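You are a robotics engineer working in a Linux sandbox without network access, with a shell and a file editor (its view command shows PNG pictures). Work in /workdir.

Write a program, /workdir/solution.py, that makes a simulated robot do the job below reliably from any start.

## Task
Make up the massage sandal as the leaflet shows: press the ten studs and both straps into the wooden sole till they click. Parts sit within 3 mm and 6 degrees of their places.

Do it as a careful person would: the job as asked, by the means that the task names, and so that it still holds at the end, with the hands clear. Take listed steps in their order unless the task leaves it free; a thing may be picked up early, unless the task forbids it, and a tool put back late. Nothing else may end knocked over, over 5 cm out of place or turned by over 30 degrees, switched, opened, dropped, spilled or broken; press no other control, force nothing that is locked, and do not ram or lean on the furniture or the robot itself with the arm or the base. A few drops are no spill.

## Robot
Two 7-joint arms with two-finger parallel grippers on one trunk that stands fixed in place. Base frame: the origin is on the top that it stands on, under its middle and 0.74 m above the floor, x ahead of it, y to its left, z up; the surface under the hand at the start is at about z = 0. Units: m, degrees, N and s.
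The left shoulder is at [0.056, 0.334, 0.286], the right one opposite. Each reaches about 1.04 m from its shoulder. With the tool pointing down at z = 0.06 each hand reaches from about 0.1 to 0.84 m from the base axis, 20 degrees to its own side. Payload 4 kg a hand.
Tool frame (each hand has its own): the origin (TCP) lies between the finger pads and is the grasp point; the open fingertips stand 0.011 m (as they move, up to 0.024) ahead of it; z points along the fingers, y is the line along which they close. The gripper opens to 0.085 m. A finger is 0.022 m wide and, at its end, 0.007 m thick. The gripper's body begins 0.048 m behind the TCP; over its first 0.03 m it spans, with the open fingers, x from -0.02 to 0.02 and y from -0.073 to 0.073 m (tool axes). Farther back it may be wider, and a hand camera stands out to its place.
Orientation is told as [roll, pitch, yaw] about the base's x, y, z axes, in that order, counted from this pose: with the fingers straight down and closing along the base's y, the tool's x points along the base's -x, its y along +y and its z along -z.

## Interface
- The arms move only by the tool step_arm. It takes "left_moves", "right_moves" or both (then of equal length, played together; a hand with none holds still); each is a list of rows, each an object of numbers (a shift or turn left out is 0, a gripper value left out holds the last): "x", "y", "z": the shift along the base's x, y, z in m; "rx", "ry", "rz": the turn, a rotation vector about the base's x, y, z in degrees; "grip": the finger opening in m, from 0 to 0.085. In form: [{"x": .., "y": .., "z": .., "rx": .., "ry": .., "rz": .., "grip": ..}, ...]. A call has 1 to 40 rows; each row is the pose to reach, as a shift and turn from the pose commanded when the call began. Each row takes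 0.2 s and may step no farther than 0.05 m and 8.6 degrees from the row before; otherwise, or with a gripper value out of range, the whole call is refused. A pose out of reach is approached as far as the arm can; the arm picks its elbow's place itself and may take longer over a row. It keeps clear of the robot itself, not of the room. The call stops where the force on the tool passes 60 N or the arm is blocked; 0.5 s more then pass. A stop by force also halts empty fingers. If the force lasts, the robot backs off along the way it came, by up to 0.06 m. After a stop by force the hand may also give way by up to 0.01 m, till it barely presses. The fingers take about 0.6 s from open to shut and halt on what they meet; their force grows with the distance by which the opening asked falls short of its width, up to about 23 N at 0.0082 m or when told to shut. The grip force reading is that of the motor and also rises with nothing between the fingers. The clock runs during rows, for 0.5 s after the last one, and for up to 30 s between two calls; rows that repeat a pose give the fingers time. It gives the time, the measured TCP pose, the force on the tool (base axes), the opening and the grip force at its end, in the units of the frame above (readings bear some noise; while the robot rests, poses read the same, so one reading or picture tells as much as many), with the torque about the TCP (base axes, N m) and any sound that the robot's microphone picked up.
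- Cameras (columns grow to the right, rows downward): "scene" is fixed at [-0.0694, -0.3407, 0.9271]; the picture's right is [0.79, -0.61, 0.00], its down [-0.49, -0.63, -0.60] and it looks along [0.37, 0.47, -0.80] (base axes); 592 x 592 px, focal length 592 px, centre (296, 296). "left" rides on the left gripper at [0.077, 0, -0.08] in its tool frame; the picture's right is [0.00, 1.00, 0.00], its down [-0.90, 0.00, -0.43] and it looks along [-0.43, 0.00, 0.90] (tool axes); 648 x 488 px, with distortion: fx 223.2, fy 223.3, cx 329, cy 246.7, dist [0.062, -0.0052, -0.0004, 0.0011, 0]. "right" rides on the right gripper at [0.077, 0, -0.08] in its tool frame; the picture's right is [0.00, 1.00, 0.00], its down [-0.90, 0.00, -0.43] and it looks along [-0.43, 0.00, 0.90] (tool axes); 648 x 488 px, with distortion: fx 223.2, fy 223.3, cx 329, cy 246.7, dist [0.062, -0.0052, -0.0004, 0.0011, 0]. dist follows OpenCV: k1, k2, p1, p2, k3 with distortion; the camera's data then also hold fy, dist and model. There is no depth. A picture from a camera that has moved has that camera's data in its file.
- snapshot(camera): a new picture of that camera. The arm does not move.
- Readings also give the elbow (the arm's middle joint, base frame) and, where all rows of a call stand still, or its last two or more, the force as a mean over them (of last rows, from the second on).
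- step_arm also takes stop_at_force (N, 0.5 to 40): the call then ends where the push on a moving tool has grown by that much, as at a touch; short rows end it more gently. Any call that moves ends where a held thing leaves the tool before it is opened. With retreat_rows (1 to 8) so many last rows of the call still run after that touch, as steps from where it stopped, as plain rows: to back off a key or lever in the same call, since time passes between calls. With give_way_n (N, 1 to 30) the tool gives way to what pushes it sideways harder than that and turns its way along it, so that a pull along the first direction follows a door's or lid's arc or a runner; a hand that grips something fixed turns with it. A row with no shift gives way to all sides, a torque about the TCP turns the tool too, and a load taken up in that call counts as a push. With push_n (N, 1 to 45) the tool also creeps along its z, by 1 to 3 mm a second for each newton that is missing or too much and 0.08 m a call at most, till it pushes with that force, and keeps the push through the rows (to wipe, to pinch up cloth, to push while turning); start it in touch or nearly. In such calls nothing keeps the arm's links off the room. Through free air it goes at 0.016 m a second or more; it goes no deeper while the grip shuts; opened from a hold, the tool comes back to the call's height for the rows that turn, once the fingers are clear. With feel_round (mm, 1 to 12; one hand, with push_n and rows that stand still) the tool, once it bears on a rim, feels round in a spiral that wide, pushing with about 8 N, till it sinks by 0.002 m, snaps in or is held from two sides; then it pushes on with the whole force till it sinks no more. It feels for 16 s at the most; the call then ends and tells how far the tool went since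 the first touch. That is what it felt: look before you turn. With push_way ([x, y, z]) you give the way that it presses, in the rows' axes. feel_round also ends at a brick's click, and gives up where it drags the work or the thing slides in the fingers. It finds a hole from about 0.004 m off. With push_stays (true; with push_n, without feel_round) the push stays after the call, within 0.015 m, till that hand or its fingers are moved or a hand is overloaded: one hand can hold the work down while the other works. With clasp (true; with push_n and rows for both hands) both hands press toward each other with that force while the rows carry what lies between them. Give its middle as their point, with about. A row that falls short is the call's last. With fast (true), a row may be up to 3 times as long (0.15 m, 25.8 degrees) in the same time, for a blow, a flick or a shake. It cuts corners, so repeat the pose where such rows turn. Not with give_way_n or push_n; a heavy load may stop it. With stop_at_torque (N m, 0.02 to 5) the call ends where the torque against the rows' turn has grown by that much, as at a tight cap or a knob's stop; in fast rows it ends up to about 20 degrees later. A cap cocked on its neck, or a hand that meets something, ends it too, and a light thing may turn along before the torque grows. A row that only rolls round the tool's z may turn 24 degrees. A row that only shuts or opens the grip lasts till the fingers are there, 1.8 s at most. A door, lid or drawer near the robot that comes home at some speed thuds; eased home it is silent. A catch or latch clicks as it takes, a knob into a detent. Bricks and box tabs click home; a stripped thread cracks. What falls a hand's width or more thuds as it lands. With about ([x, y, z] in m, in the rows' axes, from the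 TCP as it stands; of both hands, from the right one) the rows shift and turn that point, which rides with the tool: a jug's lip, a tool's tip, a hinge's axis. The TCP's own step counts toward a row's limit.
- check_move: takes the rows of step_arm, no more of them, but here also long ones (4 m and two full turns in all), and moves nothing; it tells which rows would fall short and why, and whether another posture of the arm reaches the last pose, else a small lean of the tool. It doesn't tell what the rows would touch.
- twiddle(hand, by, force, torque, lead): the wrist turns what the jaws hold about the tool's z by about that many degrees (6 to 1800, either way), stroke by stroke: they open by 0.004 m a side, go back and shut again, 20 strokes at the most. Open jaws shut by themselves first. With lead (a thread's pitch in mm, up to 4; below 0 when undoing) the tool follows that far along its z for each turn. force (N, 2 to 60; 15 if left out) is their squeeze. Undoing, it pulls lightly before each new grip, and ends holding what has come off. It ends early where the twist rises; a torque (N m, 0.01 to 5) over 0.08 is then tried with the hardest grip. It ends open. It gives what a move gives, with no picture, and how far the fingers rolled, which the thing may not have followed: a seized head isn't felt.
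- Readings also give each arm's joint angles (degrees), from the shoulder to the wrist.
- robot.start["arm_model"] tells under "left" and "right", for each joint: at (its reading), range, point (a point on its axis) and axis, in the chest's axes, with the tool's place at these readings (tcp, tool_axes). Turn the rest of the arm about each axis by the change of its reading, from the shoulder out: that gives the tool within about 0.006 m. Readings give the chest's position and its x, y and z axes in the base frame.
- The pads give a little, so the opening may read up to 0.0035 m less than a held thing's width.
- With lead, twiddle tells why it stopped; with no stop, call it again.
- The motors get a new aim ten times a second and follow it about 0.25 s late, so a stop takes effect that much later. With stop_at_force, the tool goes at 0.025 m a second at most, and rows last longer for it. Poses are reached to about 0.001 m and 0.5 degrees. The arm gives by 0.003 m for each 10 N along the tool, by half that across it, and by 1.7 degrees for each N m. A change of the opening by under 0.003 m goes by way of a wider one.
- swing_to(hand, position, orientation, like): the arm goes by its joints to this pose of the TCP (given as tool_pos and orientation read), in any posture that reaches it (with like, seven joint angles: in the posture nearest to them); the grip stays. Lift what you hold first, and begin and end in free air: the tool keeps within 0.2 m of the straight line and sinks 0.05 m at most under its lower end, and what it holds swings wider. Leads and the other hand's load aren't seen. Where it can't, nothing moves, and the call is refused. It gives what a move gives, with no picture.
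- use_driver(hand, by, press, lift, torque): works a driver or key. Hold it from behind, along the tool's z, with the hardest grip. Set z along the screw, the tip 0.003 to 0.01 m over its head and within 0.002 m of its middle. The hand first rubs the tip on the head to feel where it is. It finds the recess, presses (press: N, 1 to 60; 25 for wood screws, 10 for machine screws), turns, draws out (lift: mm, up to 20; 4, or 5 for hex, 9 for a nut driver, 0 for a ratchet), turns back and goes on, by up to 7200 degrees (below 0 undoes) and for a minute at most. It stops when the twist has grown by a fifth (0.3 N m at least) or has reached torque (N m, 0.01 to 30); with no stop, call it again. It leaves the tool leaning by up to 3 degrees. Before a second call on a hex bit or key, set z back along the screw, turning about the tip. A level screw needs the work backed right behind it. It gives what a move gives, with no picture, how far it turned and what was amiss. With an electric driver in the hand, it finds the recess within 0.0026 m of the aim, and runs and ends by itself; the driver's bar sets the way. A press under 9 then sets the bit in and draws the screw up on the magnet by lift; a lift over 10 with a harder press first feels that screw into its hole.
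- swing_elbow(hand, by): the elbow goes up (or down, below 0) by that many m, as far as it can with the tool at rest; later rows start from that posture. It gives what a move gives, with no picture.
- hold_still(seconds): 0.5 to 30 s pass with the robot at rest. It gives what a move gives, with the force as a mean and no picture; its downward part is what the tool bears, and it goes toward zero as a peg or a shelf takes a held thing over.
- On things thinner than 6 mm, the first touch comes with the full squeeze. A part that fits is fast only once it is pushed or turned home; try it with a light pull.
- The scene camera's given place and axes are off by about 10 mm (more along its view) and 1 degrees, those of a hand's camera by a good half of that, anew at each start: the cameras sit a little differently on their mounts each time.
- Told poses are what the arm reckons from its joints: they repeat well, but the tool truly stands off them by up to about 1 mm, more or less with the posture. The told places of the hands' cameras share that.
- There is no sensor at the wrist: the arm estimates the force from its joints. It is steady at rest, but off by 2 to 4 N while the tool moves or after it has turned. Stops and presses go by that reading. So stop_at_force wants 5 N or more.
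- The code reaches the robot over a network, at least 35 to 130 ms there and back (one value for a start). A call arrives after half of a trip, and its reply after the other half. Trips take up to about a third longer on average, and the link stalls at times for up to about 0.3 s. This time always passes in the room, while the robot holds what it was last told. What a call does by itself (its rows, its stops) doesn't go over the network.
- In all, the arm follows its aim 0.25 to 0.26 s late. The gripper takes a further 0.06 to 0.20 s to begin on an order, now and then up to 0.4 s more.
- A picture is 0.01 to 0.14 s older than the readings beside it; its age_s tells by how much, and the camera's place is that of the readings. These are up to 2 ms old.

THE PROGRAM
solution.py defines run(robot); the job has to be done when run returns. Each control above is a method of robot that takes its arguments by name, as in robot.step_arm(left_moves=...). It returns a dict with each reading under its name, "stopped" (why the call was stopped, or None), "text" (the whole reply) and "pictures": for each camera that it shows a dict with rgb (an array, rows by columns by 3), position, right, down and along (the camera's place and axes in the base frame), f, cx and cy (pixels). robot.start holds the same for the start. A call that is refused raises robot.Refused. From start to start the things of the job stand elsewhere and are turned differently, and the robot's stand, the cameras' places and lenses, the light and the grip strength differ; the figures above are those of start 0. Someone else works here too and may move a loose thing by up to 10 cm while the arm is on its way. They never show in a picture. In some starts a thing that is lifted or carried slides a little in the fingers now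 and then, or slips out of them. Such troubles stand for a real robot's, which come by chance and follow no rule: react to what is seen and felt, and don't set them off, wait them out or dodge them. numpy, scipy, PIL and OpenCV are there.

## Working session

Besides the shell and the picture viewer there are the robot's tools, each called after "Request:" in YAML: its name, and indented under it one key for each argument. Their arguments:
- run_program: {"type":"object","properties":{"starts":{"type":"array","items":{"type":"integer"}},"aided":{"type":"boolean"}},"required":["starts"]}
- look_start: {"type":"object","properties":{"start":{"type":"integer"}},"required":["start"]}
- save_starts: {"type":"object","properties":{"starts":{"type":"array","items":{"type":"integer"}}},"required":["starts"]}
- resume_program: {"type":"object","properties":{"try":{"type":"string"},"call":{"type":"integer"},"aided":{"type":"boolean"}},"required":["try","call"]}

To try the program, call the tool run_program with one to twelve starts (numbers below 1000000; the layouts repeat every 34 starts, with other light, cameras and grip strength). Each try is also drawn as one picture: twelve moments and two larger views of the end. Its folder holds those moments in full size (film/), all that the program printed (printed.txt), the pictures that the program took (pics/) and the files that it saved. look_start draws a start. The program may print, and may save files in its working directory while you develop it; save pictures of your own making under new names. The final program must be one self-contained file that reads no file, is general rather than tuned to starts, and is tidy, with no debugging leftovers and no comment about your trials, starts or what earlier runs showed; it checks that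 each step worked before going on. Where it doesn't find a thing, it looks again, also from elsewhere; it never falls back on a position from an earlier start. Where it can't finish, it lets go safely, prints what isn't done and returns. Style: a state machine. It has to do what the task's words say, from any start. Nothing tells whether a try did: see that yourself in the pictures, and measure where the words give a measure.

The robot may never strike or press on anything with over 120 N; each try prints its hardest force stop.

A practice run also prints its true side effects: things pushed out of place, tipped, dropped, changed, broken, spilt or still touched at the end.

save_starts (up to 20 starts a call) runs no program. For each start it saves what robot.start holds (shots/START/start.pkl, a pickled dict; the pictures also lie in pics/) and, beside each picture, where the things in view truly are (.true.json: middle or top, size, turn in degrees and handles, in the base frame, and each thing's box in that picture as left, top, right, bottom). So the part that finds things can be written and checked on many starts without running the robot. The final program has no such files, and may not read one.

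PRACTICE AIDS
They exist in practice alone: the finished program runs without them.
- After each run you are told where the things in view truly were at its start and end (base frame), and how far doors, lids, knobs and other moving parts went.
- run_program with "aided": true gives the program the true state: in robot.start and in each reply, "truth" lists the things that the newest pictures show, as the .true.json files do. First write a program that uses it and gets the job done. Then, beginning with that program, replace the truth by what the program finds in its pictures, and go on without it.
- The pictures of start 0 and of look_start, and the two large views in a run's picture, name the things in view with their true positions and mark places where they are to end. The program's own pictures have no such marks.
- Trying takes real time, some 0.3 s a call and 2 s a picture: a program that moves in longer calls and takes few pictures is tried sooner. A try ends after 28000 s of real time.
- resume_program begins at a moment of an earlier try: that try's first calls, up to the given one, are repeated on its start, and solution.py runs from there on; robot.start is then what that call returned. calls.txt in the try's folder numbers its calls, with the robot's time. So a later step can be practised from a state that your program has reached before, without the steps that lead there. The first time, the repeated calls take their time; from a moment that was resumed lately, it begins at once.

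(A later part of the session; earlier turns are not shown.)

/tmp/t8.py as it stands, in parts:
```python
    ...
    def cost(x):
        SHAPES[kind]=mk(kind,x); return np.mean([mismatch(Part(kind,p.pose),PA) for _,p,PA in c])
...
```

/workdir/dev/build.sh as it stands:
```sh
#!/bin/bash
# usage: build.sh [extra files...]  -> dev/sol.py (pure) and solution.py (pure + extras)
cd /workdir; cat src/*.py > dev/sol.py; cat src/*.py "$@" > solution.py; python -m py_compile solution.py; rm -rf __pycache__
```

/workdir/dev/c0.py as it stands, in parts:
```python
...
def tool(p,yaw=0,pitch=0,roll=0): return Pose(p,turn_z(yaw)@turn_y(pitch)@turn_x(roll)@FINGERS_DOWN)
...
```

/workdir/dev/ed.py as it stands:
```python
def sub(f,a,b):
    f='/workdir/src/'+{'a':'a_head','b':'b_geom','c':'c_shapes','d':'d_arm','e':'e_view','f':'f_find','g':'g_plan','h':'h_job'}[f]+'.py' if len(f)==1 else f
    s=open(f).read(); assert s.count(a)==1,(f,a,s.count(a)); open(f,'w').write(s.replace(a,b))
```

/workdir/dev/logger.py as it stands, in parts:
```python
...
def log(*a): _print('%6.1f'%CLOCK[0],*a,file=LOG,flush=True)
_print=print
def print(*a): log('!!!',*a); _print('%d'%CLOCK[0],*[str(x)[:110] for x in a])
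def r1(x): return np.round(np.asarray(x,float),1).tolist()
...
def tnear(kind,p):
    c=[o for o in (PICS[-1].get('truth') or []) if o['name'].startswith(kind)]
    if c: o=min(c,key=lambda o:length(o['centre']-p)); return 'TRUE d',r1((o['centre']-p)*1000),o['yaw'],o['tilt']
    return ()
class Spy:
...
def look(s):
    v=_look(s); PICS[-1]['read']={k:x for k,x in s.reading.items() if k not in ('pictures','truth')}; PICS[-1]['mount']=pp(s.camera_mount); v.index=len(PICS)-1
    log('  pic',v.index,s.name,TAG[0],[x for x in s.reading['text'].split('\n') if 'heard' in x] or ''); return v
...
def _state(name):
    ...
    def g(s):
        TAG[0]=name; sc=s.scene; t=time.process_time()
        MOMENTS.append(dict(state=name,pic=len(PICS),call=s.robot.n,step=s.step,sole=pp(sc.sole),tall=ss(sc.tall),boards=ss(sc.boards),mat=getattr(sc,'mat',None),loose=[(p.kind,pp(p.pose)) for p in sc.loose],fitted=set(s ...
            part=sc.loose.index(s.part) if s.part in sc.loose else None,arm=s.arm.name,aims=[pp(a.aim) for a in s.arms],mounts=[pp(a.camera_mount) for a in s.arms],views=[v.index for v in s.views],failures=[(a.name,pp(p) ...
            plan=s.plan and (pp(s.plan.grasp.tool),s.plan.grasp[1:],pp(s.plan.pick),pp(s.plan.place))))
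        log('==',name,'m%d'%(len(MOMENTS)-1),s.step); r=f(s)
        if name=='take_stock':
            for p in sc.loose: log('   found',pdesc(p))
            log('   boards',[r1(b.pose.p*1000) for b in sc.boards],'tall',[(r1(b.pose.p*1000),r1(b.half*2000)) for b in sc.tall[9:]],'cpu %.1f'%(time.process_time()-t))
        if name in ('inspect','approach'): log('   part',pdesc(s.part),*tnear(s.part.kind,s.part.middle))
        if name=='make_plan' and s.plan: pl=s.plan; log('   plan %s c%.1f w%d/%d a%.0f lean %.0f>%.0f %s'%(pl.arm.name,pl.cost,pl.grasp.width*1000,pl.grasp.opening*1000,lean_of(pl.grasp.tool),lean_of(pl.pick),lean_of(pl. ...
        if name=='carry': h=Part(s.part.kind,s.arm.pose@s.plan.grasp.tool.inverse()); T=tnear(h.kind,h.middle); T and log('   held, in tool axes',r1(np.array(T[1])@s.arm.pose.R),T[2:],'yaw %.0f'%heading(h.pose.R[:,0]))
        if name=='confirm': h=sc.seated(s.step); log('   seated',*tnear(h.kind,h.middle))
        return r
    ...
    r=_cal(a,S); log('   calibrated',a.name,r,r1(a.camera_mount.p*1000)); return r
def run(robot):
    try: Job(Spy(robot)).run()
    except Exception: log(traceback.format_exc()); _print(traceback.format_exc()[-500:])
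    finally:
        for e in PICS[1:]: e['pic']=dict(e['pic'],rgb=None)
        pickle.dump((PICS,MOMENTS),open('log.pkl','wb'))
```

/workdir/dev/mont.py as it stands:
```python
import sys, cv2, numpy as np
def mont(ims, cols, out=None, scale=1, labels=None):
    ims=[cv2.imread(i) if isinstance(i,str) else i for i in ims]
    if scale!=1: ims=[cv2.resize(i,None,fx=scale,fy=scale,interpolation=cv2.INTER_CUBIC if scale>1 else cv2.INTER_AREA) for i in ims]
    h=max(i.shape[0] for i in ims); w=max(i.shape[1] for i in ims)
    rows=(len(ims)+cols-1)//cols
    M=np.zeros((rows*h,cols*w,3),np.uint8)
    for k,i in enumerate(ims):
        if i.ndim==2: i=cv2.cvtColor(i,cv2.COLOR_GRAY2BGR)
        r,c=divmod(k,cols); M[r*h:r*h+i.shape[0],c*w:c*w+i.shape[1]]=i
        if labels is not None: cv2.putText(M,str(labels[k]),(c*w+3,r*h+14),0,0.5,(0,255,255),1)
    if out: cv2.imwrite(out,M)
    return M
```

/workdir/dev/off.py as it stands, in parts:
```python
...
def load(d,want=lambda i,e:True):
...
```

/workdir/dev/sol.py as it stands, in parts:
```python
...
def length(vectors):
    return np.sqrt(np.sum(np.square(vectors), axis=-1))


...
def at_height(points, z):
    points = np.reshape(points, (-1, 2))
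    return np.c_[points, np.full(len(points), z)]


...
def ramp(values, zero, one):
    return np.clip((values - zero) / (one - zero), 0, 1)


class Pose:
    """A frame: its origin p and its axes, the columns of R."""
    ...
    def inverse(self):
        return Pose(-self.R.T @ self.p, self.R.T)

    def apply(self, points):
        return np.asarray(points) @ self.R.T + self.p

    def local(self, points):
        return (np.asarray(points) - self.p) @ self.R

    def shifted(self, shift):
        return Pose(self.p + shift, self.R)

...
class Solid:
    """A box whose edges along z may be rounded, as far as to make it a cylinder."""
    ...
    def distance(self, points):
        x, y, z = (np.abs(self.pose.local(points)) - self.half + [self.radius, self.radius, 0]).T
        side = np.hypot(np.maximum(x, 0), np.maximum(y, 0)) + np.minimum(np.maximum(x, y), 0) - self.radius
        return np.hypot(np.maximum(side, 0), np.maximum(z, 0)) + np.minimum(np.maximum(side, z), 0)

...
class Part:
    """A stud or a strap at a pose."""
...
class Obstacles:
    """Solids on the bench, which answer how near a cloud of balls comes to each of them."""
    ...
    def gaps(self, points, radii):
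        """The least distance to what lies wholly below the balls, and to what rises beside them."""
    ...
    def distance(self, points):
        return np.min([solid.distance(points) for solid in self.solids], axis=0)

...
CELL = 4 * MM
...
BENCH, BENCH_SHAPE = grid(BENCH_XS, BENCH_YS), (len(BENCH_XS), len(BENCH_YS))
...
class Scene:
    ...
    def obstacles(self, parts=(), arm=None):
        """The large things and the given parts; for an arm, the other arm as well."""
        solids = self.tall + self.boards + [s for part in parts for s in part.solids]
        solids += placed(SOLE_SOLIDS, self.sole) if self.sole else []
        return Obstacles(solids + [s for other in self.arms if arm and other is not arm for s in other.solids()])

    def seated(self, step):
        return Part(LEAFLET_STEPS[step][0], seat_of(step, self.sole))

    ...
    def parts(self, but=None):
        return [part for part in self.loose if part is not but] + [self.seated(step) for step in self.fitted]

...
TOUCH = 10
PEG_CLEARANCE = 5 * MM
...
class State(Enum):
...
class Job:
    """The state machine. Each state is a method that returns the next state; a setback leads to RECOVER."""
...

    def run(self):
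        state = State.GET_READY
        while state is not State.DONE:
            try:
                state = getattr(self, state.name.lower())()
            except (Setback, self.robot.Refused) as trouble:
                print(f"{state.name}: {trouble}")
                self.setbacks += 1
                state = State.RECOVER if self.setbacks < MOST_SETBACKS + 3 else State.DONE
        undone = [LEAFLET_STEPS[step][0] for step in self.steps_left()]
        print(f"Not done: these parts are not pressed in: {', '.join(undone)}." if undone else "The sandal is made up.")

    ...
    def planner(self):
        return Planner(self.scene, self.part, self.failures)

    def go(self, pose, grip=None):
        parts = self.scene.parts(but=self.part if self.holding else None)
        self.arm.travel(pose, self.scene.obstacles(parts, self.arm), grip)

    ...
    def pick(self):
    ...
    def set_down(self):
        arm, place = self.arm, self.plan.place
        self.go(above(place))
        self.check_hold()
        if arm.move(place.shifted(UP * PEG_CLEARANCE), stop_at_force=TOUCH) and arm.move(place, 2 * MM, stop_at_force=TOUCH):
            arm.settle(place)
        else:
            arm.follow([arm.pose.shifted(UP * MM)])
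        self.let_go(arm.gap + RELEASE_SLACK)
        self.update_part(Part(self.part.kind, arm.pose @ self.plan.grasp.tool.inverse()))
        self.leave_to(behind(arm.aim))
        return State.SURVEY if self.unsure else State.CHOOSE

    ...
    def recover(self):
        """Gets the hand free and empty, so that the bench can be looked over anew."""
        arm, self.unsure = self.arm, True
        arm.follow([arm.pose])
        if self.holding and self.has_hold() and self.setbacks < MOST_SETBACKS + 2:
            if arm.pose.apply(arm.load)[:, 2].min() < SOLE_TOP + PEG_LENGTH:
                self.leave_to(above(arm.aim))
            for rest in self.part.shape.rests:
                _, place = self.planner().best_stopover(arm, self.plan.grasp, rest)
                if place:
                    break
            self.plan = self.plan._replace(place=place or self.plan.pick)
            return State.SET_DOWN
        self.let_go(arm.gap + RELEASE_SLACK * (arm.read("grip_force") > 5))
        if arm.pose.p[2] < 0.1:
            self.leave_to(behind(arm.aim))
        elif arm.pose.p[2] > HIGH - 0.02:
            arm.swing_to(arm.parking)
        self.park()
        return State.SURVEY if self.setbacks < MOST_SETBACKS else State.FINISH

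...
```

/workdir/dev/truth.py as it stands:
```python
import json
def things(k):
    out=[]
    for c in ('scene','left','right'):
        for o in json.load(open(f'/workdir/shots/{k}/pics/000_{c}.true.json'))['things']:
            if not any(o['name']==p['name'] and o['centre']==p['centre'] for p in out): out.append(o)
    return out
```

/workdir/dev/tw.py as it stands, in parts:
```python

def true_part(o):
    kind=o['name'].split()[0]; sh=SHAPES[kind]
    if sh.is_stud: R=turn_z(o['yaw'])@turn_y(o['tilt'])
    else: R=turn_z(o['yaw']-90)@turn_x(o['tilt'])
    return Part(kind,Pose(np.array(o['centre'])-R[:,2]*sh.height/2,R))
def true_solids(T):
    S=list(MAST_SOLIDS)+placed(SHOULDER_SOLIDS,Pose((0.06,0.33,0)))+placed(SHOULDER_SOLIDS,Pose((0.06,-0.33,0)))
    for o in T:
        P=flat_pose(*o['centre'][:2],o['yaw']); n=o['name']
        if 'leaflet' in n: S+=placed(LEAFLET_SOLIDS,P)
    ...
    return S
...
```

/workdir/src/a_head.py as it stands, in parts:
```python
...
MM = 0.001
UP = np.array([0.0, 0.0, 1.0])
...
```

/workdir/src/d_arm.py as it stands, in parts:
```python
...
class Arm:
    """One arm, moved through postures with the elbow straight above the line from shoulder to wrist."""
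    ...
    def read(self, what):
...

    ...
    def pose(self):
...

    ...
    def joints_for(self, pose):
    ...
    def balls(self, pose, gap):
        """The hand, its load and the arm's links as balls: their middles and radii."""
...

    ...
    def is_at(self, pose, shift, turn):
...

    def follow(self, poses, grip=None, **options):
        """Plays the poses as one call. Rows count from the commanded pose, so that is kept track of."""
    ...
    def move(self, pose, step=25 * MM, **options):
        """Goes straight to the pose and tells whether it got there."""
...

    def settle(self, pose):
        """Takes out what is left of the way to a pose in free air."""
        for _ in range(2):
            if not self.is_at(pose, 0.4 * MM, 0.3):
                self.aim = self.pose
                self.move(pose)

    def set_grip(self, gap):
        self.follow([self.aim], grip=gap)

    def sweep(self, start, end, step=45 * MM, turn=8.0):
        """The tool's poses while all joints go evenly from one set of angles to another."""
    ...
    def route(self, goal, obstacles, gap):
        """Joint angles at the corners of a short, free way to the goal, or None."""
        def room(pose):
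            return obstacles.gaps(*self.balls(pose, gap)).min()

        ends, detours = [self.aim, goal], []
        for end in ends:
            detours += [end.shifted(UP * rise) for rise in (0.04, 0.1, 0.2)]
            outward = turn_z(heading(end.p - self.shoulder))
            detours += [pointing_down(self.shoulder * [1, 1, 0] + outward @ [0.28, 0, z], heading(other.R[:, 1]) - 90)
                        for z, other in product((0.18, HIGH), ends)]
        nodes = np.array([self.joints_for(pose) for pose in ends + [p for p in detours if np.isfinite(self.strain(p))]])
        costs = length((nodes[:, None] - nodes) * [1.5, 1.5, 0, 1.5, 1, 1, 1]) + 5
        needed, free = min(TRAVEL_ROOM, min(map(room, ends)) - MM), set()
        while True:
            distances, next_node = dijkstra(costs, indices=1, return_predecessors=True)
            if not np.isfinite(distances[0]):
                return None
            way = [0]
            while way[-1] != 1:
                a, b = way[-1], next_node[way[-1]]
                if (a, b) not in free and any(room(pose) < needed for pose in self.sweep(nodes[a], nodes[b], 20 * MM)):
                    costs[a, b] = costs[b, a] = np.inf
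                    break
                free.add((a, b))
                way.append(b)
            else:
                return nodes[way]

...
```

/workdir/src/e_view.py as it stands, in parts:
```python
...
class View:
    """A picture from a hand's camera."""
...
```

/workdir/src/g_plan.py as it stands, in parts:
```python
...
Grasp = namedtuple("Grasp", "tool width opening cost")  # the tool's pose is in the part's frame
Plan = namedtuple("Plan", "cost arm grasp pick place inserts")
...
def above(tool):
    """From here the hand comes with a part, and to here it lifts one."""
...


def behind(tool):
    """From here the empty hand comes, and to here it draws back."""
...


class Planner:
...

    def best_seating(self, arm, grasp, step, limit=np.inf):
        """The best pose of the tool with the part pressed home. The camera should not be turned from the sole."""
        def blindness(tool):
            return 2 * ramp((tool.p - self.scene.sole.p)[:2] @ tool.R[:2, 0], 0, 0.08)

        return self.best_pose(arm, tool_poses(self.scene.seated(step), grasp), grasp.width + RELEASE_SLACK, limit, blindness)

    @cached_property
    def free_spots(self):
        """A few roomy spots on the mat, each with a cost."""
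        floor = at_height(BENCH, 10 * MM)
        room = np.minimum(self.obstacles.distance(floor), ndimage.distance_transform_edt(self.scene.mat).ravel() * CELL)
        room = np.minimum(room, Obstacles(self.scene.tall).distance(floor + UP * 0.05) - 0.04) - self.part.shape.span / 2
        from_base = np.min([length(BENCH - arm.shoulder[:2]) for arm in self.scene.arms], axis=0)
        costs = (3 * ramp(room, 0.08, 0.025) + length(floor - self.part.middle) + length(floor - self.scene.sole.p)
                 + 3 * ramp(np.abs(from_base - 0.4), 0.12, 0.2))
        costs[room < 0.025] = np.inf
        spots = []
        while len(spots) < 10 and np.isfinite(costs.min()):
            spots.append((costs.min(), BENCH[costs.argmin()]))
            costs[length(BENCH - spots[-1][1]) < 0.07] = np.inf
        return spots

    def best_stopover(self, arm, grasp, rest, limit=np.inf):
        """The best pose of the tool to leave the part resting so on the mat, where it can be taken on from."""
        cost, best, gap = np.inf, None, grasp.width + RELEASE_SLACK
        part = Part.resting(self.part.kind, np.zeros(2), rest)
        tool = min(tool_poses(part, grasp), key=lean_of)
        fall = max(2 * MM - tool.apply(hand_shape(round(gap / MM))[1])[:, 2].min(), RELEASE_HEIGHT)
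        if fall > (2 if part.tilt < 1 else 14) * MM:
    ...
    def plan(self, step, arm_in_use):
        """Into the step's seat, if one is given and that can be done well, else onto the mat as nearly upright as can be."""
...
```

```bash
cd /workdir && sed -n '/== inspect m[0-9]* 11/,$p' runs/010_start27/log.txt | head -66 | cut -c1-190;  grep "plan [lr]" runs/010_start27/log.txt | tail -50 | awk '{print $3,$5,$6,$8}' | sort | uniq -c
```

```text
 546.1 == inspect m93 11
 553.2   #281 r 30 [215.0, -598.6, 320.0] err [-0.4, 0.7, 0.9] 0.3 F [1.1, 2.6, -4.9] gap 34.5 j3 -97  
 555.6   #282 l 8 [312.7, 541.4, 88.0] err [0.1, -0.0, -1.1] 0.4 F [0.5, -0.4, 0.8] gap 22.4 j3 14  
 555.6   pic 75 left inspect 
 558.3   #284 l 8 [482.7, 711.4, 88.0] err [0.2, 0.2, -1.1] 0.4 F [-1.0, -1.3, 0.8] gap 22.4 j3 22  
 558.3   pic 76 left inspect 
 561.9   #286 l 12 [482.7, 438.1, 88.0] err [-0.5, 0.4, -1.8] 0.1 F [0.5, -1.0, 1.7] gap 22.4 j3 40  
 561.9   pic 77 left inspect 
 561.9    likeness 0.91 3 
 561.9    part brown [448.3, 573.5, 18.0] tilt 90 az 19 yaw 109 floor 0.0 TRUE d [-1.3, 0.5, -0.0] 38.0 90
 561.9 == make_plan m94 11
 561.9    plan left c13.9 w5/18 a59 lean 33>59 [418.4, 647.2, 44.3] cpu 0.3
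 561.9 == approach m95 11
 565.8   #288 l 9 [487.0, 564.2, 95.0] err [0.1, 0.1, 1.1] 0.3 F [0.4, -0.7, 1.4] gap 18.5 j3 36  
 565.8   pic 78 left approach 
 565.8    likeness 0.87 1 
 565.8    part brown [447.1, 573.4, 18.0] tilt 90 az 19 yaw 109 floor 0.0 TRUE d [-0.1, 0.6, -0.0] 38.0 90
 565.8 == pick m96 11
 569.1   #290 l 4 [464.5, 547.2, 53.0] err [0.9, 0.2, 0.7] 0.3 F [0.8, 2.5, 0.9] gap 18.5 j3 36 stop_a=10 
 570.1   #291 l 2 [464.5, 547.2, 53.0] err [0.2, -0.1, 0.7] 0.4 F [0.4, 0.1, 0.2] gap 18.5 j3 36  
 571.2   #292 l 2 [464.5, 547.2, 53.0] err [-0.1, -0.2, -0.7] 0.5 F [1.4, -0.1, 1.4] gap 18.5 j3 36  
 572.5   #293 l 1 [464.5, 547.2, 53.0] err [0.0, -0.2, -0.6] 0.5 F [0.3, 0.0, 0.8] gap 4.8 j3 36  
 574.1   #294 l 5 [464.5, 547.2, 103.0] err [-0.2, 0.6, -0.4] 0.5 F [0.3, 0.3, -0.1] gap 4.8 j3 37  
 574.1 == set_down m97 11
 578.9   #295 l 20 [418.4, 647.2, 94.3] err [-0.5, -0.7, -0.6] 0.3 F [-1.4, -4.8, -1.7] gap 4.8 j3 5  
 581.5   #296 l 3 [418.4, 647.2, 49.3] err [-0.6, -0.3, -0.2] 0.5 F [0.3, 2.1, 0.4] gap 4.8 j3 4 stop_a=10 
 583.0   #297 l 4 [418.4, 647.2, 44.3] err [-0.0, -0.7, 2.0] 0.8 F [0.6, -2.2, 5.2] gap 5.2 j3 4 stop_a=10 
 584.0   #298 l 2 [418.4, 647.2, 44.3] err [0.3, 0.3, 0.6] 0.4 F [-0.4, -2.2, 6.9] gap 5.2 j3 4  
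 585.0   #299 l 2 [418.4, 647.2, 44.3] err [0.4, 0.3, -0.1] 0.1 F [0.6, -2.2, 7.5] gap 5.6 j3 4  
 587.6   #300 l 1 [418.4, 647.2, 44.3] err [0.3, 1.5, 1.6] 0.7 F [0.4, -1.4, 0.5] gap 14.0 j3 4  
 589.3   #301 l 5 [386.6, 677.2, 71.6] err [-1.1, -0.9, -4.6] 1.4 F [2.6, 0.4, 1.7] gap 14.0 j3 6  
 589.3 == choose m98 11
 589.3 == inspect m99 11
 594.0   #302 l 19 [599.3, 697.2, 108.5] err [-0.1, -0.5, 0.0] 0.4 F [0.6, 1.9, 1.1] gap 14.0 j3 13  
 594.0   pic 79 left inspect 
 597.0   #304 l 9 [327.6, 624.4, 108.5] err [-0.4, -0.8, 0.1] 0.1 F [2.0, 1.2, 1.5] gap 14.0 j3 21  
 597.0   pic 80 left inspect 
 600.7   #306 l 13 [362.6, 754.8, 108.5] err [-0.1, -0.3, -0.2] 0.2 F [3.2, 1.7, 1.2] gap 14.0 j3 43  
 600.7   pic 81 left inspect 
 600.7    likeness 0.91 3 
 600.7    part brown [457.7, 640.4, 18.0] tilt 90 az -46 yaw 44 floor 0.0 TRUE d [-0.7, 0.6, -0.0] 133.0 90
 600.7 == make_plan m100 11
 600.7    plan left c11.2 w8/21 a45 lean 45>45 [478.4, 703.1, 28.3] cpu 0.4
 600.7 == approach m101 11
 605.6   #308 l 13 [502.5, 646.0, 87.0] err [0.6, -0.7, 0.6] 0.2 F [3.4, 3.9, 1.3] gap 20.8 j3 42  
 605.6   pic 82 left approach 
 605.6    likeness 0.86 1 
 605.6    part brown [456.2, 640.6, 18.0] tilt 90 az -46 yaw 44 floor 0.0 TRUE d [0.8, 0.4, -0.0] 133.0 90
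 605.6 == pick m102 11
 609.0   #310 l 4 [476.3, 671.5, 51.6] err [-0.1, -0.2, 0.3] 0.1 F [-1.5, -0.3, -0.9] gap 20.8 j3 43 stop_a=10 
 610.3   #311 l 1 [476.3, 671.5, 51.6] err [-0.3, -0.2, 0.2] 0.1 F [-1.5, -1.2, -0.9] gap 8.8 j3 43  
 612.0   #312 l 5 [476.3, 671.5, 101.6] err [-0.1, -0.2, -0.2] 0.1 F [-0.9, 0.2, -0.6] gap 8.8 j3 43  
 612.0 == set_down m103 11
 616.5   #313 l 19 [478.4, 703.1, 78.3] err [-0.1, -0.1, 0.5] 0.1 F [-1.9, -3.9, -2.3] gap 8.8 j3 5  
 619.2   #314 l 3 [478.4, 703.1, 33.3] err [0.6, -0.5, -0.1] 0.1 F [-2.9, -1.6, 1.3] gap 8.8 j3 5 stop_a=10 
 620.6   #315 l 4 [478.4, 703.1, 28.3] err [0.6, -0.6, -0.2] 0.1 F [1.7, 1.0, 0.5] gap 8.8 j3 5 stop_a=10 
 621.7   #316 l 2 [478.4, 703.1, 28.3] err [-0.3, 0.3, 0.7] 0.1 F [-0.1, 0.4, -1.2] gap 8.8 j3 5  
 622.7   #317 l 2 [478.4, 703.1, 28.3] err [-0.3, 0.3, -0.7] 0.1 F [-0.6, 0.4, -0.6] gap 8.8 j3 5  
 623.9   #318 l 1 [478.4, 703.1, 28.3] err [0.0, 0.5, -0.3] 0.2 F [0.5, 0.5, -0.5] gap 16.8 j3 5  
 625.6   #319 l 5 [460.7, 733.8, 63.6] err [-0.1, -0.4, -0.3] 0.2 F [0.4, 0.0, -0.2] gap 16.8 j3 5  
 625.6 == choose m104 11
 625.6 == inspect m105 11
 628.3   #320 l 10 [599.1, 696.0, 106.4] err [0.6, -0.1, -0.3] 0.6 F [1.3, 4.6, -1.0] gap 16.8 j3 19  
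 628.3   pic 83 left inspect 
 631.3   #322 l 9 [327.4, 623.2, 106.4] err [-0.8, -0.3, -0.6] 0.1 F [1.1, 3.9, 0.2] gap 16.8 j3 27  
 631.3   pic 84 left inspect 
     50 left w8/21 a45 45>45
```

```bash
cd /workdir && python - <<'E'
exec(open('dev/ed.py').read())
sub('h','''    def run(self):
        state = State.GET_READY
''','''    def run(self, state=State.GET_READY):
''')
sub('dev/logger.py','''    try: Job(Spy(robot)).run()
''','''    try: main(Spy(robot))
''')
sub('dev/logger.py','''def run(robot):''','''LIMIT=[1100]
def main(robot): Job(robot).run()
def run(robot):''')
sub('dev/logger.py','''        TAG[0]=name; sc''','''        if CLOCK[0]>LIMIT[0]: _print('DEV CUTOFF'); return State.DONE
        TAG[0]=name; sc''')
E
cat > dev/restore.py <<'E'

def PP(p): return p and Pose(*p)
def restore(robot,m):
    j=Job(robot); sc=j.scene; S=lambda L:[Solid(PP(p),s,r) for p,s,r in L]
    sc.sole,sc.tall,sc.boards,sc.mat,sc.fitted=PP(m['sole']),S(m['tall']),S(m['boards']),m['mat'],set(m['fitted']); sc.loose=[Part(k,PP(p)) for k,p in m['loose']]
    j.part=None if m['part'] is None else sc.loose[m['part']]; j.step=m['step']; j.uncalibrated=[]
    A={a.name:a for a in j.arms}; j.arm=A[m['arm']]; j.failures=[(A[a],PP(p)) for a,p in m['failures']]
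    for a,aim,mo in zip(j.arms,m['aims'],m['mounts']): a.aim=PP(aim); a.camera_mount=PP(mo)
    if m['plan']:
        t,g,pk,pl=m['plan'][:4]; j.plan=Plan(0,j.arm,Grasp(PP(t),*g),PP(pk),PP(pl),j.step is not None and length((PP(pl)@PP(t).inverse()).p-sc.seated(j.step).pose.p)<0.01)
        if m['state'] in ('carry','insert','set_down'): j.holding=True; j.arm.load=j.plan.grasp.tool.local(np.vstack(j.part.shape.hulls))
    return j
E
cat > dev/res.py <<'E'
# usage: res.py rundir moment [extra.py] [simseconds]
import sys,pickle,base64,zlib,os
P,M=pickle.load(open('/workdir/runs/'+sys.argv[1]+'/log.pkl','rb')); m=M[int(sys.argv[2])]
st={k:v for k,v in P[0]['read'].items() if k!='truth'}
s='\nimport base64,zlib\nST0,MOM=pickle.loads(zlib.decompress(base64.b64decode(%r)))\n'%base64.b64encode(zlib.compress(pickle.dumps((st,m))))
s+='''
def go_on(j): j.run(State[MOM['state'].upper()])
def main(robot):
    robot.start={**ST0,**robot.start}; PICS[0]['read']={k:x for k,x in robot.start.items() if k!='pictures'}; robot.n=MOM['call']; CLOCK[0]=robot.start.get('clock',0); LIMIT[0]=CLOCK[0]+%s
    go_on(restore(robot,MOM))
'''%([a for a in sys.argv[3:] if a.isdigit()]+['300'])[0]
open('/tmp/res_part.py','w').write(s)
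os.system('/workdir/dev/build.sh dev/logger.py dev/restore.py /tmp/res_part.py '+' '.join(a for a in sys.argv[3:] if not a.isdigit())); print(m['state'],'call',m['call'])
E
cat > dev/e7.py <<'E'
def tr(j,w):
    j.arm.look(); h=Part(j.part.kind,j.arm.pose@j.plan.grasp.tool.inverse())
    _print(w,*tnear(h.kind,h.middle),'expect tilt %.0f floor %.1f'%(h.tilt,h.floor*1000),[(o['foot_top_z'],o['size']) for o in PICS[-1]['truth'] if h.kind in o['name']],r1(j.arm.gap*1000))
def go_on(j):
    a=j.arm; j.pick(); tr(j,'lifted'); pl=j.plan.place
    j.go(above(pl)); tr(j,'above'); a.move(pl.shifted(UP*0.005),stop_at_force=10); a.move(pl,0.002); tr(j,'down')
    a.set_grip(a.gap+0.003); tr(j,'open3'); a.set_grip(a.gap+0.005); tr(j,'open8'); a.move(behind(pl),0.01); tr(j,'away')
E
python dev/res.py 010_start27 102 dev/e7.py; sed -n '/== inspect m[0-9]* 8/,$p' runs/010_start2/log.txt | head -5 >/dev/null; grep -B22 -m1 "no free way" runs/010_start2/log.txt | cut -c1-170;  grep -A14 -m1 "no free way" runs/010_start2/log.txt | cut -c1-170
```

```text
pick call 309
 542.2   #256 l 4 [346.9, 338.9, 82.5] err [-0.1, 0.3, -0.4] 0.2 F [0.8, -0.3, -1.1] gap 23.5 j3 -3  
 542.2   pic 71 left inspect 
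 545.9   #258 l 13 [251.4, 164.4, 82.5] err [-0.3, 0.4, 0.5] 0.4 F [1.2, 3.2, -0.1] gap 23.5 j3 -26  
 545.9   pic 72 left inspect 
 545.9    likeness 0.92 2 
 545.9    part blue [212.3, 298.5, 12.5] tilt 0 az 0 yaw -10 floor 0.0 TRUE d [-0.3, 0.5, -0.5] -53.0 0
 545.9 == make_plan m75 4
 545.9    plan right c1.9 w16/29 a0 lean 0>0 IN cpu 0.8
 545.9 == approach m76 4
 551.9   #260 l 20 [214.9, 598.5, 320.0] err [-0.7, 0.0, 0.4] 0.2 F [1.7, -1.5, -0.6] gap 23.5 j3 16  
 559.8   #261 r 36 [212.3, 298.5, 86.2] err [0.1, 0.7, -1.9] 0.1 F [2.0, -0.7, 2.0] gap 29.2 j3 -68  
 560.6   #262 r 1 [212.3, 298.5, 86.2] err [0.3, 0.2, 1.1] 0.2 F [1.1, -0.5, 0.6] gap 29.7 j3 -68  
 560.6   pic 73 right approach 
 560.6    likeness 0.88 1 
 560.6    part blue [211.6, 299.5, 12.5] tilt 0 az 0 yaw -10 floor 0.0 TRUE d [0.4, -0.5, -0.5] -53.0 0
 560.6 == pick m77 4
 563.9   #264 r 4 [211.6, 299.5, 36.2] err [-0.3, -0.8, 0.5] 0.2 F [0.0, 0.5, 1.8] gap 29.2 j3 -67 stop_a=10 
 564.9   #265 r 2 [211.6, 299.5, 36.2] err [-0.2, 0.2, 0.6] 0.2 F [0.4, 0.5, 0.0] gap 29.2 j3 -67  
 565.9   #266 r 2 [211.6, 299.5, 36.2] err [0.4, 0.7, -0.2] 0.2 F [0.0, -0.2, 1.5] gap 29.2 j3 -67  
 567.1   #267 r 1 [211.6, 299.5, 36.2] err [0.4, 0.6, -0.3] 0.4 F [-0.2, -0.2, 1.2] gap 15.7 j3 -67  
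 568.7   #268 r 5 [211.6, 299.5, 86.2] err [0.6, 0.1, 0.2] 0.4 F [0.2, -0.8, -0.5] gap 15.7 j3 -67  
 568.7 == carry m78 4
 568.7 !!! CARRY: the right arm found no free way
 568.7 !!! CARRY: the right arm found no free way
 568.7 == recover m79 4
 569.6   #269 r 1 [212.2, 299.6, 86.4] err [0.1, 0.0, -0.2] 0.1 F [0.5, -0.4, -0.2] gap 15.7 j3 -67  
 569.6 == set_down m80 4
 570.9   #270 r 2 [211.6, 299.5, 86.2] err [0.7, 0.1, 0.0] 0.3 F [0.4, -0.4, -0.4] gap 15.7 j3 -67  
 573.5   #271 r 3 [211.6, 299.5, 41.2] err [0.4, 0.5, -0.3] 0.4 F [0.4, 0.5, 2.8] gap 15.7 j3 -66 stop_a=10 
 574.9   #272 r 4 [211.6, 299.5, 36.2] err [0.3, 0.3, 0.0] 0.4 F [-0.9, 0.7, -0.4] gap 15.7 j3 -66 stop_a=10 
 575.9   #273 r 2 [211.6, 299.5, 36.2] err [0.3, 0.3, 0.2] 0.2 F [-0.4, 0.4, -1.2] gap 15.7 j3 -66  
 576.9   #274 r 2 [211.6, 299.5, 36.2] err [0.1, -0.2, -0.2] 0.2 F [-0.4, -0.1, -2.1] gap 15.7 j3 -66  
 578.4   #275 r 1 [211.6, 299.5, 36.2] err [-0.2, -0.3, -0.4] 0.2 F [-0.1, 0.4, -1.9] gap 23.5 j3 -66  
 580.0   #276 r 5 [211.6, 299.5, 86.2] err [-0.3, -0.2, 0.0] 0.2 F [-1.0, -0.6, -4.4] gap 23.5 j3 -68  
 580.0 == survey m81 4
 584.0   #277 r 17 [401.1, -181.1, 320.0] err [-0.3, -0.0, -0.1] 0.4 F [0.2, -1.3, -2.1] gap 23.5 j3 -79  
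 584.0   pic 74 right survey 
 586.5   #279 r 7 [381.1, 38.9, 320.0] err [-0.6, 0.4, -0.1] 0.4 F [1.0, -2.1, -2.1] gap 85.3 j3 -63  
```

Request:
resume_program:
  try: "010_start27"
  call: 309
  aided: true

```text
start 27: the program ran to its end; ended at 630 s after 17 calls; force stops 0; side effects: none; picture: runs/011_start27/film.png
truly, at the start (base frame, m): wooden sole middle [0.329, 0.199, 0.014], turned -95.0 degrees; red massage stud middle [0.436, -0.029, 0.012], turned 138.0 degrees; blue massage stud middle [0.183, 0.431, 0.012], turned -168.0 degrees; blue massage stud middle [0.433, -0.21, 0.012], turned -8.0 degrees; yellow massage stud middle [0.434, 0.263, 0.014], turned 17.0 degrees; yellow massage stud middle [0.226, 0.179, 0.014], turned 107.0 degrees; red massage stud middle [0.463, 0.457, 0.012], turned -173.0 degrees; red massage stud middle [0.237, 0.24, 0.012], turned -122.0 degrees; blue massage stud middle [0.234, 0.105, 0.012], turned 62.0 degrees; yellow massage stud middle [0.405, 0.009, 0.014], turned 41.0 degrees; blue massage stud middle [0.434, 0.307, 0.012], turned 141.0 degrees; brown instep strap middle [0.447, 0.574, 0.018], turned 38.0 degrees; black toe strap middle [0.145, 0.036, 0.028], turned 174.0 degrees; sandal parts board middle [0.323, -0.095, 0.009], turned -90.0 degrees; sandal leaflet middle [0.615, 0.178, 0.133], turned -91.0 degrees; upturned shoe middle [0.478, -0.33, 0.08], turned -90.0 degrees
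truly, at the end (base frame, m): wooden sole middle [0.329, 0.2, 0.014], turned -95.0 degrees; red massage stud middle [0.304, 0.164, 0.03], turned 110.0 degrees; blue massage stud middle [0.351, 0.271, 0.03], turned 58.0 degrees; blue massage stud middle [0.325, 0.131, 0.03], turned -21.0 degrees; yellow massage stud middle [0.341, 0.092, 0.032], turned 6.0 degrees; yellow massage stud middle [0.328, 0.24, 0.032], turned 30.0 degrees; red massage stud middle [0.346, 0.161, 0.03], turned 101.0 degrees; red massage stud middle [0.337, 0.306, 0.03], turned -98.0 degrees; blue massage stud middle [0.317, 0.273, 0.03], turned 109.0 degrees; yellow massage stud middle [0.324, 0.201, 0.032], turned 19.0 degrees; blue massage stud middle [0.307, 0.1, 0.03], turned -129.0 degrees; brown instep strap middle [0.484, 0.624, 0.018], turned 119.0 degrees; black toe strap middle [0.325, 0.131, 0.046], turned -94.0 degrees; sandal parts board middle [0.328, 0.463, 0.009], turned -96.0 degrees; cream tray middle [0.183, 0.935, 0.018], turned -90.0 degrees; shoe box middle [0.613, 1.06, 0.052], turned -92.0 degrees
lifted TRUE d [0.6, -1.6, 1.1] -35.0 90 expect tilt 90 floor 49.7 [([0.051, 0.087], [0.036, 0.081, 0.07])] 8.8
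above TRUE d [-0.9, 0.6, 1.9] -60.0 0 expect tilt 0 floor 50.8 [([0.053, 0.123], [0.036, 0.081, 0.07])] 8.8
down TRUE d [-1.0, 1.0, 2.1] -60.0 0 expect tilt 0 floor 0.7 [([0.003, 0.073], [0.036, 0.081, 0.07])] 8.8
open3 TRUE d [19.9, -32.0, -18.1] 119.0 90 expect tilt 0 floor 0.9 [([0.0, 0.036], [0.036, 0.081, 0.07])] 12.0
open8 TRUE d [19.9, -32.0, -18.0] 119.0 90 expect tilt 0 floor 0.8 [([0.0, 0.036], [0.036, 0.081, 0.07])] 16.8
away TRUE d [38.0, -62.6, -52.9] 119.0 90 expect tilt 0 floor 35.6 [([0.0, 0.036], [0.036, 0.081, 0.07])] 16.8
```

```bash
cd /workdir && cat >> dev/off.py <<'E'
exec(open('/workdir/dev/restore.py').read())
class Run:
    def __init__(s,name):
        s.d='/workdir/runs/'+name; s.P,s.M=pickle.load(open(s.d+'/log.pkl','rb'))
        class R: start=s.P[0]['read']
        s.R=R; s.files=sorted(f for f in glob.glob(s.d+'/pics/*.png') if '/000_' not in f)[-(len(s.P)-1):]
    def job(s,m): s.j=restore(s.R,s.M[m]); return s.j
    def view(s,i,j=None):
        e=s.P[i]
        if j is None: a=Arm(s.R,e['cam']); a.camera_mount=Pose(*e['mount'])
        else: a=[a for a in j.arms if a.name==e['cam']][0]
        a.reading=e['read']; v=View(dict(e['pic'],rgb=cv2.imread(s.files[i-1])[...,::-1].copy()),a); v.truth=e['truth']; v.index=i; v.tool=a.pose; v.tag=e['tag']; return v
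E
cat > /tmp/u9.py <<'E'
exec(open('/workdir/dev/off.py').read())
r=Run('010_start2'); j=r.job(78); a=j.arm; ob=j.scene.obstacles(j.scene.parts(but=j.part),a); g=above(j.plan.place)
print(a.joints_for(a.aim),a.joints_for(g),[ob.gaps(*a.balls(p,0.016))*1000 for p in (a.aim,g)])
print([r1(ob.gaps(*a.balls(p,0.016)).min()*1000) for p in a.sweep(a.joints_for(a.aim),a.joints_for(g),0.02)])
print([r1(ob.gaps(*a.balls(a.aim.shifted(UP*z),0.016)).min()*1000) for z in np.arange(0,0.2,0.02)])
E
python /tmp/u9.py; grep -h "held, in" runs/010_*/log.txt | cut -c27-70 | paste - - - ; grep -h "likeness 0.[0-6]" runs/010_*/log.txt;  grep -h "sole.*None" runs/010_*/log.txt | wc -l; grep -h "seated" runs/010_*/log.txt | cut -c24-70 | paste - - - -
```

```text
[76.45 57.59  0.   54.02 -0.   68.39 18.73] [ 67.74  54.78   0.    56.66  -0.    68.55 141.36] [array([50.  , 11.45]), array([34.04, 77.94])]
[14.1, 11.6, 7.4, 5.9, 7.5, 12.5, 15.5, 17.6, 23.3, 30.5, 35.1, 38.5, 36.7, 35.8, 35.6, 34.0]
[11.4, 1.3, 1.3, 1.3, 1.3, 1.3, 1.2, 1.1, 1.0, 0.9]
es [-0.2, 0.5, -0.8] (87.0, 3) yaw 104	es [0.6, -1.0, -0.0] (-134.0, 0) yaw 149	es [-1.0, 0.5, 0.1] (-108.0, 0) yaw -31
es [1.2, 0.8, -0.3] (75.0, 0) yaw 89	es [1.2, 0.4, -0.5] (149.0, 1) yaw -166	es [0.2, 0.6, 0.6] (-179.0, 0) yaw -91
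es [2.0, -0.3, -0.7] (24.0, 0) yaw -136	es [1.5, 0.0, 0.9] (-42.0, 0) yaw 104	es [-0.7, -0.9, -0.2] (-52.0, 0) yaw -106
es [-0.7, 0.4, 0.2] (156.0, 0) yaw -31	es [0.6, -0.2, 0.2] (-90.0, 0) yaw 179	es [2.6, -0.2, 2.7] (90.0, 0) yaw -0
es [1.3, 0.5, -0.3] (-99.0, 0) yaw 9	es [0.7, -0.7, 0.2] (110.0, 1) yaw -35	es [0.4, 0.5, 0.1] (101.0, 0) yaw 25
es [0.1, 0.6, -0.9] (59.0, 0) yaw -65	es [-0.3, 0.3, -0.4] (109.0, 0) yaw 25	es [-1.7, 0.3, -0.2] (-21.0, 0) yaw -95
es [-0.1, -0.3, 0.1] (-128.0, 0) yaw -140	es [0.2, -0.4, -0.9] (30.0, 0) yaw -95	es [0.6, -0.2, -1.2] (19.0, 0) yaw 55
es [-0.1, -0.2, -0.0] (6.0, 0) yaw -170	es [-0.3, -0.2, 0.2] (-94.0, 0) yaw 176	es [0.4, -0.2, -1.1] (-155.0, 0) yaw -25
es [2.3, 0.1, -0.3] (-75.0, 2) yaw -26	es [1.1, -0.4, -0.1] (109.0, 0) yaw -146	es [1.7, -0.6, -1.3] (92.0, 0) yaw -56
es [0.3, 0.7, 0.0] (167.0, 0) yaw 34	es [0.4, 0.1, -0.8] (122.0, 0) yaw -86	es [0.3, -0.5, -0.2] (-41.0, 0) yaw -131
es [0.9, 0.1, -0.7] (-99.0, 0) yaw 109	es [-0.8, 0.3, -1.0] (-60.0, 0) yaw -101	es [0.9, 0.0, -0.3] (-136.0, 0) yaw -161
es [0.1, 0.3, -0.7] (-86.0, 0) yaw 4	es [2.6, -0.7, -0.7] (94.0, 0) yaw -176	es [0.1, -0.3, -0.7] (-172.0, 1) yaw 12
es [-0.1, -0.3, 0.0] (-103.0, 0) yaw -93	es [0.2, -0.2, -0.1] (-101.0, 0) yaw -153	es [2.2, -0.5, -0.7] (-132.0, 0) yaw 132
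es [1.3, 0.2, 0.6] (96.0, 0) yaw -153	es [0.8, 0.2, 0.4] (-141.0, 2) yaw -93	es [1.5, 1.1, 0.6] (-166.0, 0) yaw -138
es [-0.5, -0.7, -0.1] (-151.0, 0) yaw -93	es [-0.1, -0.7, -0.2] (-151.0, 0) yaw -93	es [0.4, -0.9, -0.6] (96.0, 0) yaw -33
es [0.8, -0.3, -1.0] (-93.0, 2) yaw 177	es [0.5, -0.6, 0.6] (86.0, 1) yaw 177	
 146.3    likeness 0.00 1 red [226.2, 133.5, 12.0] tilt 0 az 0 yaw -3 floor 0.0
1374.1    likeness 0.33 3 brown [476.8, 684.1, 87.4] tilt 0 az 0 yaw 21 floor 52.1
16
 [-0.3, 0.4, -0.0] 89.0 0	 [0.4, 0.8, -0.0] -133.0 0	 [0.2, -1.4, -0.0] -109.0 0	 [0.1, 0.2, -0.5] 76.0 0
 [1.1, -1.1, -0.5] 149.0 0	 [0.6, -0.5, -0.5] -179.0 0	 [0.8, 0.7, -0.5] 24.0 0	 [0.4, -1.3, 0.3] -42.0 0
 [0.2, -0.9, 0.3] -51.0 0	 [0.1, -0.5, 0.3] 155.0 0	 [1.3, 0.8, 0.5] -90.0 0	 [0.3, 1.0, -0.3] 90.0 0
 [-1.3, -0.5, -0.0] -98.0 0	 [-0.9, -0.5, -0.0] 110.0 0	 [-1.0, 0.5, -0.0] 101.0 0	 [-0.7, 0.2, -0.5] 58.0 0
 [-1.2, -0.7, -0.5] 109.0 0	 [-0.1, -0.6, -0.5] -21.0 0	 [-0.1, 0.2, -0.5] -129.0 0	 [-0.2, -0.7, 0.3] 30.0 0
 [-0.9, -1.4, 0.3] 19.0 0	 [-1.0, 0.5, 0.3] 6.0 0	 [0.5, -1.5, 0.5] -94.0 0	 [0.0, 0.1, -0.0] -156.0 0
 [-0.7, -0.0, -0.0] -75.0 0	 [0.6, 0.6, -0.0] 109.0 0	 [-0.2, -0.4, -0.5] 93.0 0	 [-0.5, 0.6, -0.5] 167.0 0
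 [-0.8, 0.2, -0.5] 122.0 0	 [-0.1, 0.4, -0.5] -41.0 0	 [-0.9, 0.2, 0.3] -100.0 0	 [-0.7, 0.6, 0.3] -59.0 0
 [0.4, 0.3, 0.3] -135.0 0	 [0.8, 0.6, 0.5] -86.0 0	 [0.8, 0.0, -0.3] 95.0 0	 [-0.3, 0.4, -0.0] -172.0 0
 [-0.2, 0.2, -0.0] -103.0 0	 [0.5, -0.2, -0.0] -101.0 0	 [1.0, -0.3, -0.5] -132.0 0	 [0.5, 0.3, -0.5] 97.0 0
 [0.7, -0.3, -0.5] -141.0 0	 [0.4, -0.0, -0.5] -165.0 0	 [-0.7, 0.2, 0.3] -152.0 0	 [-0.4, -0.2, 0.3] -150.0 0
 [-1.1, -0.2, 0.3] 96.0 0	 [-0.4, 0.2, 0.5] -93.0 0	 [0.2, 0.3, -0.3] 87.0 0	
```

```bash
cd /workdir && grep -h "sole.*None" -B1 runs/010_*/log.txt | grep -v "^--" | cut -c1-60 | paste - - | head -20; grep -h "part \|plan [lr]\|held, in\|since the first" runs/010_start{2,6,32}/log.txt | sed 's/.*went since/   went since/; s/az.*TRUE/TRUE/' | cut -c8-100 | grep -B3 -A1 "axes \[2\." ; cat > /tmp/u9.py <<'E'
exec(open('/workdir/dev/off.py').read())
r=Run('010_start2'); j=r.job(78); P=j.planner(); print(P.free_spots, P.best_stopover(j.arm,j.plan.grasp,np.eye(3)))
E
python /tmp/u9.py
```

```text
  66.5 == calibrate m2 None	  66.5    sole 10 None
  66.5    sole 9 None	 630.5 == take_stock m82 4
 630.5    sole 83 None	 733.6 == take_stock m92 4
 733.6    sole 96 None	 934.6 == take_stock m112 4
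 934.6    sole 122 None	1034.1 == take_stock m122 4
1034.1    sole 135 None	1235.0 == take_stock m142 4
1235.0    sole 161 None	1340.3 == take_stock m152 4
1340.3    sole 174 None	1550.5 == take_stock m172 4
1550.5    sole 200 None	1648.1 == take_stock m182 4
1648.1    sole 213 None	1860.7 == take_stock m202 4
1860.7    sole 239 None	  58.5 == calibrate m2 None
  58.5    sole 10 None	  58.5    sole 9 None
  55.4 == calibrate m2 None	  55.4    sole 10 None
  65.6 == calibrate m2 None	  65.6    sole 10 None
  65.6    sole 9 None	
   part blue [272.9, 624.1, 12.5] tilt 0 TRUE d [-0.9, -0.1, -0.5] -88.0 0
   plan left c0.7 w16/29 a0 lean 0>0 IN cpu 0.5
   part blue [272.5, 623.6, 12.5] tilt 0 TRUE d [-0.5, 0.4, -0.5] -88.0 0
   held, in tool axes [2.0, -0.3, -0.7] (24.0, 0) yaw -136
 since the first touch: [-0.0003, 0.0, -0.0008]', 'heard: snap', 'stopped in row 3 (left hand
--
   part brown [141.8, 455.5, 35.2] tilt 0 TRUE d [-0.8, 0.5, -0.2] 105.0 0
   plan left c4.0 w36/49 a30 lean 30>30 IN cpu 0.0
   part brown [140.4, 455.1, 35.2] tilt 0 TRUE d [0.6, 0.9, -0.2] 105.0 0
   held, in tool axes [2.6, -0.2, 2.7] (90.0, 0) yaw -0
 since the first touch: [-0.0007, 0.0002, -0.0007]', 'heard: snap', 'stopped in row 3 (left h
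--
   part blue [428.3, 357.0, 12.5] tilt 0 TRUE d [0.7, 0.0, -0.5] -130.0 0
   plan left c1.4 w16/29 a0 lean 0>0 IN cpu 1.3
   part blue [427.9, 357.9, 12.5] tilt 0 TRUE d [1.1, -0.9, -0.5] -130.0 0
   held, in tool axes [2.2, -0.5, -0.7] (-132.0, 0) yaw 132
 since the first touch: [-0.0001, 0.0004, -0.0008]', 'heard: snap', 'stopped in row 3 (left h
--
   part red [153.4, 36.4, 12.0] tilt 0 TRUE d [0.6, 0.6, 0.0] -78.0 0
   plan right c1.2 w20/33 a0 lean 0>0 IN cpu 1.3
   part red [155.0, 36.1, 12.0] tilt 0 TRUE d [-1.0, 0.9, 0.0] -78.0 0
   held, in tool axes [2.3, 0.1, -0.3] (-75.0, 2) yaw -26
 since the first touch: [0.0005, -0.0003, -0.0083]', 'heard: snap', 'stopped in row 3 (right 
--
   part brown [352.6, 559.1, 35.2] tilt 0 TRUE d [0.4, -0.1, -0.2] 90.0 0
   plan left c0.4 w36/49 a0 lean 0>0 IN cpu 0.0
   part brown [351.9, 559.0, 35.2] tilt 0 TRUE d [1.1, -0.0, -0.2] 90.0 0
   held, in tool axes [2.6, -0.7, -0.7] (94.0, 0) yaw -176
 since the first touch: [-0.0007, 0.0, -0.0085]', 'heard: snap', 'stopped in row 3 (left hand
[(np.float64(0.6690897777825093), array([0.5 , 0.47])), (np.float64(0.7281895597535621), array([0.17, 0.59])), (np.float64(0.7744159195589493), array([0.5 , 0.54])), (np.float64(0.8059525681762132), array([0.1 , 0.61])), (np.float64(0.8116176110095125), array([0.36, 0.63])), (np.float64(0.8446648003954494), array([0.46, 0.61])), (np.float64(0.8523672971865028), array([0.19, 0.66])), (np.float64(0.9180774010858481), array([0.12, 0.68])), (np.float64(0.9183616950427713), array([0.42, 0.67])), (np.float64(0.921684604666807), array([0.32, 0.7 ]))] (inf, None)
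```

```bash
cd /workdir && python - <<'E'
exec(open('dev/ed.py').read())
sub('d','''        for end in ends:
            detours += [end.shifted(UP * rise) for rise in (0.04, 0.1, 0.2)]
''','''        for end, other_end in zip(ends, ends[::-1]):
            detours += [end.shifted(UP * rise) for rise in (0.04, 0.1, 0.2)]
            detours += [end.shifted((other_end.p - end.p) * share + UP * 0.02) for share in (0.4, 1)]
''')
sub('d','''        for _ in range(2):
            if not self.is_at(pose, 0.4 * MM, 0.3):''','''        for _ in range(2):
            if not self.is_at(pose, 0.85 * MM, 0.55):''')
sub('g','''    @cached_property
    def free_spots(self):
        """A few roomy spots on the mat, each with a cost."""
        floor = at_height(BENCH, 10 * MM)
        room = np.minimum(self.obstacles.distance(floor), ndimage.distance_transform_edt(self.scene.mat).ravel() * CELL)
        room = np.minimum(room, Obstacles(self.scene.tall).distance(floor + UP * 0.05) - 0.04) - self.part.shape.span / 2
        from_base = np.min([length(BENCH - arm.shoulder[:2]) for arm in self.scene.arms], axis=0)
        costs = (3 * ramp(room, 0.08, 0.025) + length(floor - self.part.middle) + length(floor - self.scene.sole.p)
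                 + 3 * ramp(np.abs(from_base - 0.4), 0.12, 0.2))
        costs[room < 0.025] = np.inf
        spots = []
        while len(spots) < 10''','''    @cached_property
    def spot_costs(self):
        """For each cell of the bench, how cramped and how far off it is as a place for the part."""
        floor = at_height(BENCH, 10 * MM)
        from_rim = ndimage.distance_transform_edt(self.scene.mat).ravel() * CELL
        from_tall = Obstacles(self.scene.tall).distance(floor + UP * 0.05)
        room = np.min([self.obstacles.distance(floor), from_rim - 0.05, from_tall - 0.04], axis=0) - self.part.shape.span / 2
        costs = 3 * ramp(room, 0.08, 0.025) + length(floor - self.part.middle) + length(floor - self.scene.sole.p)
        return np.where(room < 0.025, np.inf, costs)

    def free_spots(self, arm):
        """A few roomy spots on the mat within the arm's reach, each with a cost."""
        costs = self.spot_costs + 9 * ramp(np.abs(length(BENCH - arm.shoulder[:2]) - 0.42), 0.14, 0.38)
        spots = []
        while len(spots) < 10''')
sub('h','''        if arm.move(place.shifted(UP * PEG_CLEARANCE), stop_at_force=TOUCH) and arm.move(place, 2 * MM, stop_at_force=TOUCH):
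            arm.settle(place)
        else:
            arm.follow([arm.pose.shifted(UP * MM)])
''','''        if arm.move(place.shifted(UP * 3 * MM), stop_at_force=TOUCH):
            arm.touch_down(9 * MM)
        arm.follow([arm.pose])
''')
sub('d','''    def set_grip(''','''    def touch_down(self, deepest):
        """Sinks in small steps till something holds the tool back. That is gentler than a stop by force."""
        start, forces = self.aim, [self.read("force")[2]]
        for depth in np.arange(MM / 2, deepest, MM / 2):
            goal = start.shifted(-UP * depth)
            self.follow([goal])
            self.aim = goal
            forces.append(self.read("force")[2])
            if self.pose.p[2] - goal.p[2] > 0.8 * MM and forces[-1] - np.median(forces[:-1]) > 3:
                return

    def set_grip(''')
sub('h','''            if arm.pose.apply(arm.load)''','''            self.failures.append((arm, self.plan.pick))
            if arm.pose.apply(arm.load)''')
sub('h','25, 70','20, 45')
E
cat > dev/e7.py <<'E'
def tr(j,w):
    j.arm.look(); h=Part(j.part.kind,j.arm.pose@j.plan.grasp.tool.inverse())
    _print(w,*tnear(h.kind,h.middle),'expect tilt %.0f floor %.1f'%(h.tilt,h.floor*1000),[(o['foot_top_z']) for o in PICS[-1]['truth'] if h.kind in o['name']],r1(j.arm.gap*1000))
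_lg=Job.let_go
def lg(j,g): tr(j,'before'); _lg(j,g); tr(j,'after')
Job.let_go=lg
E
python dev/res.py 010_start27 102 dev/e7.py 130
```

```text
pick call 309
```

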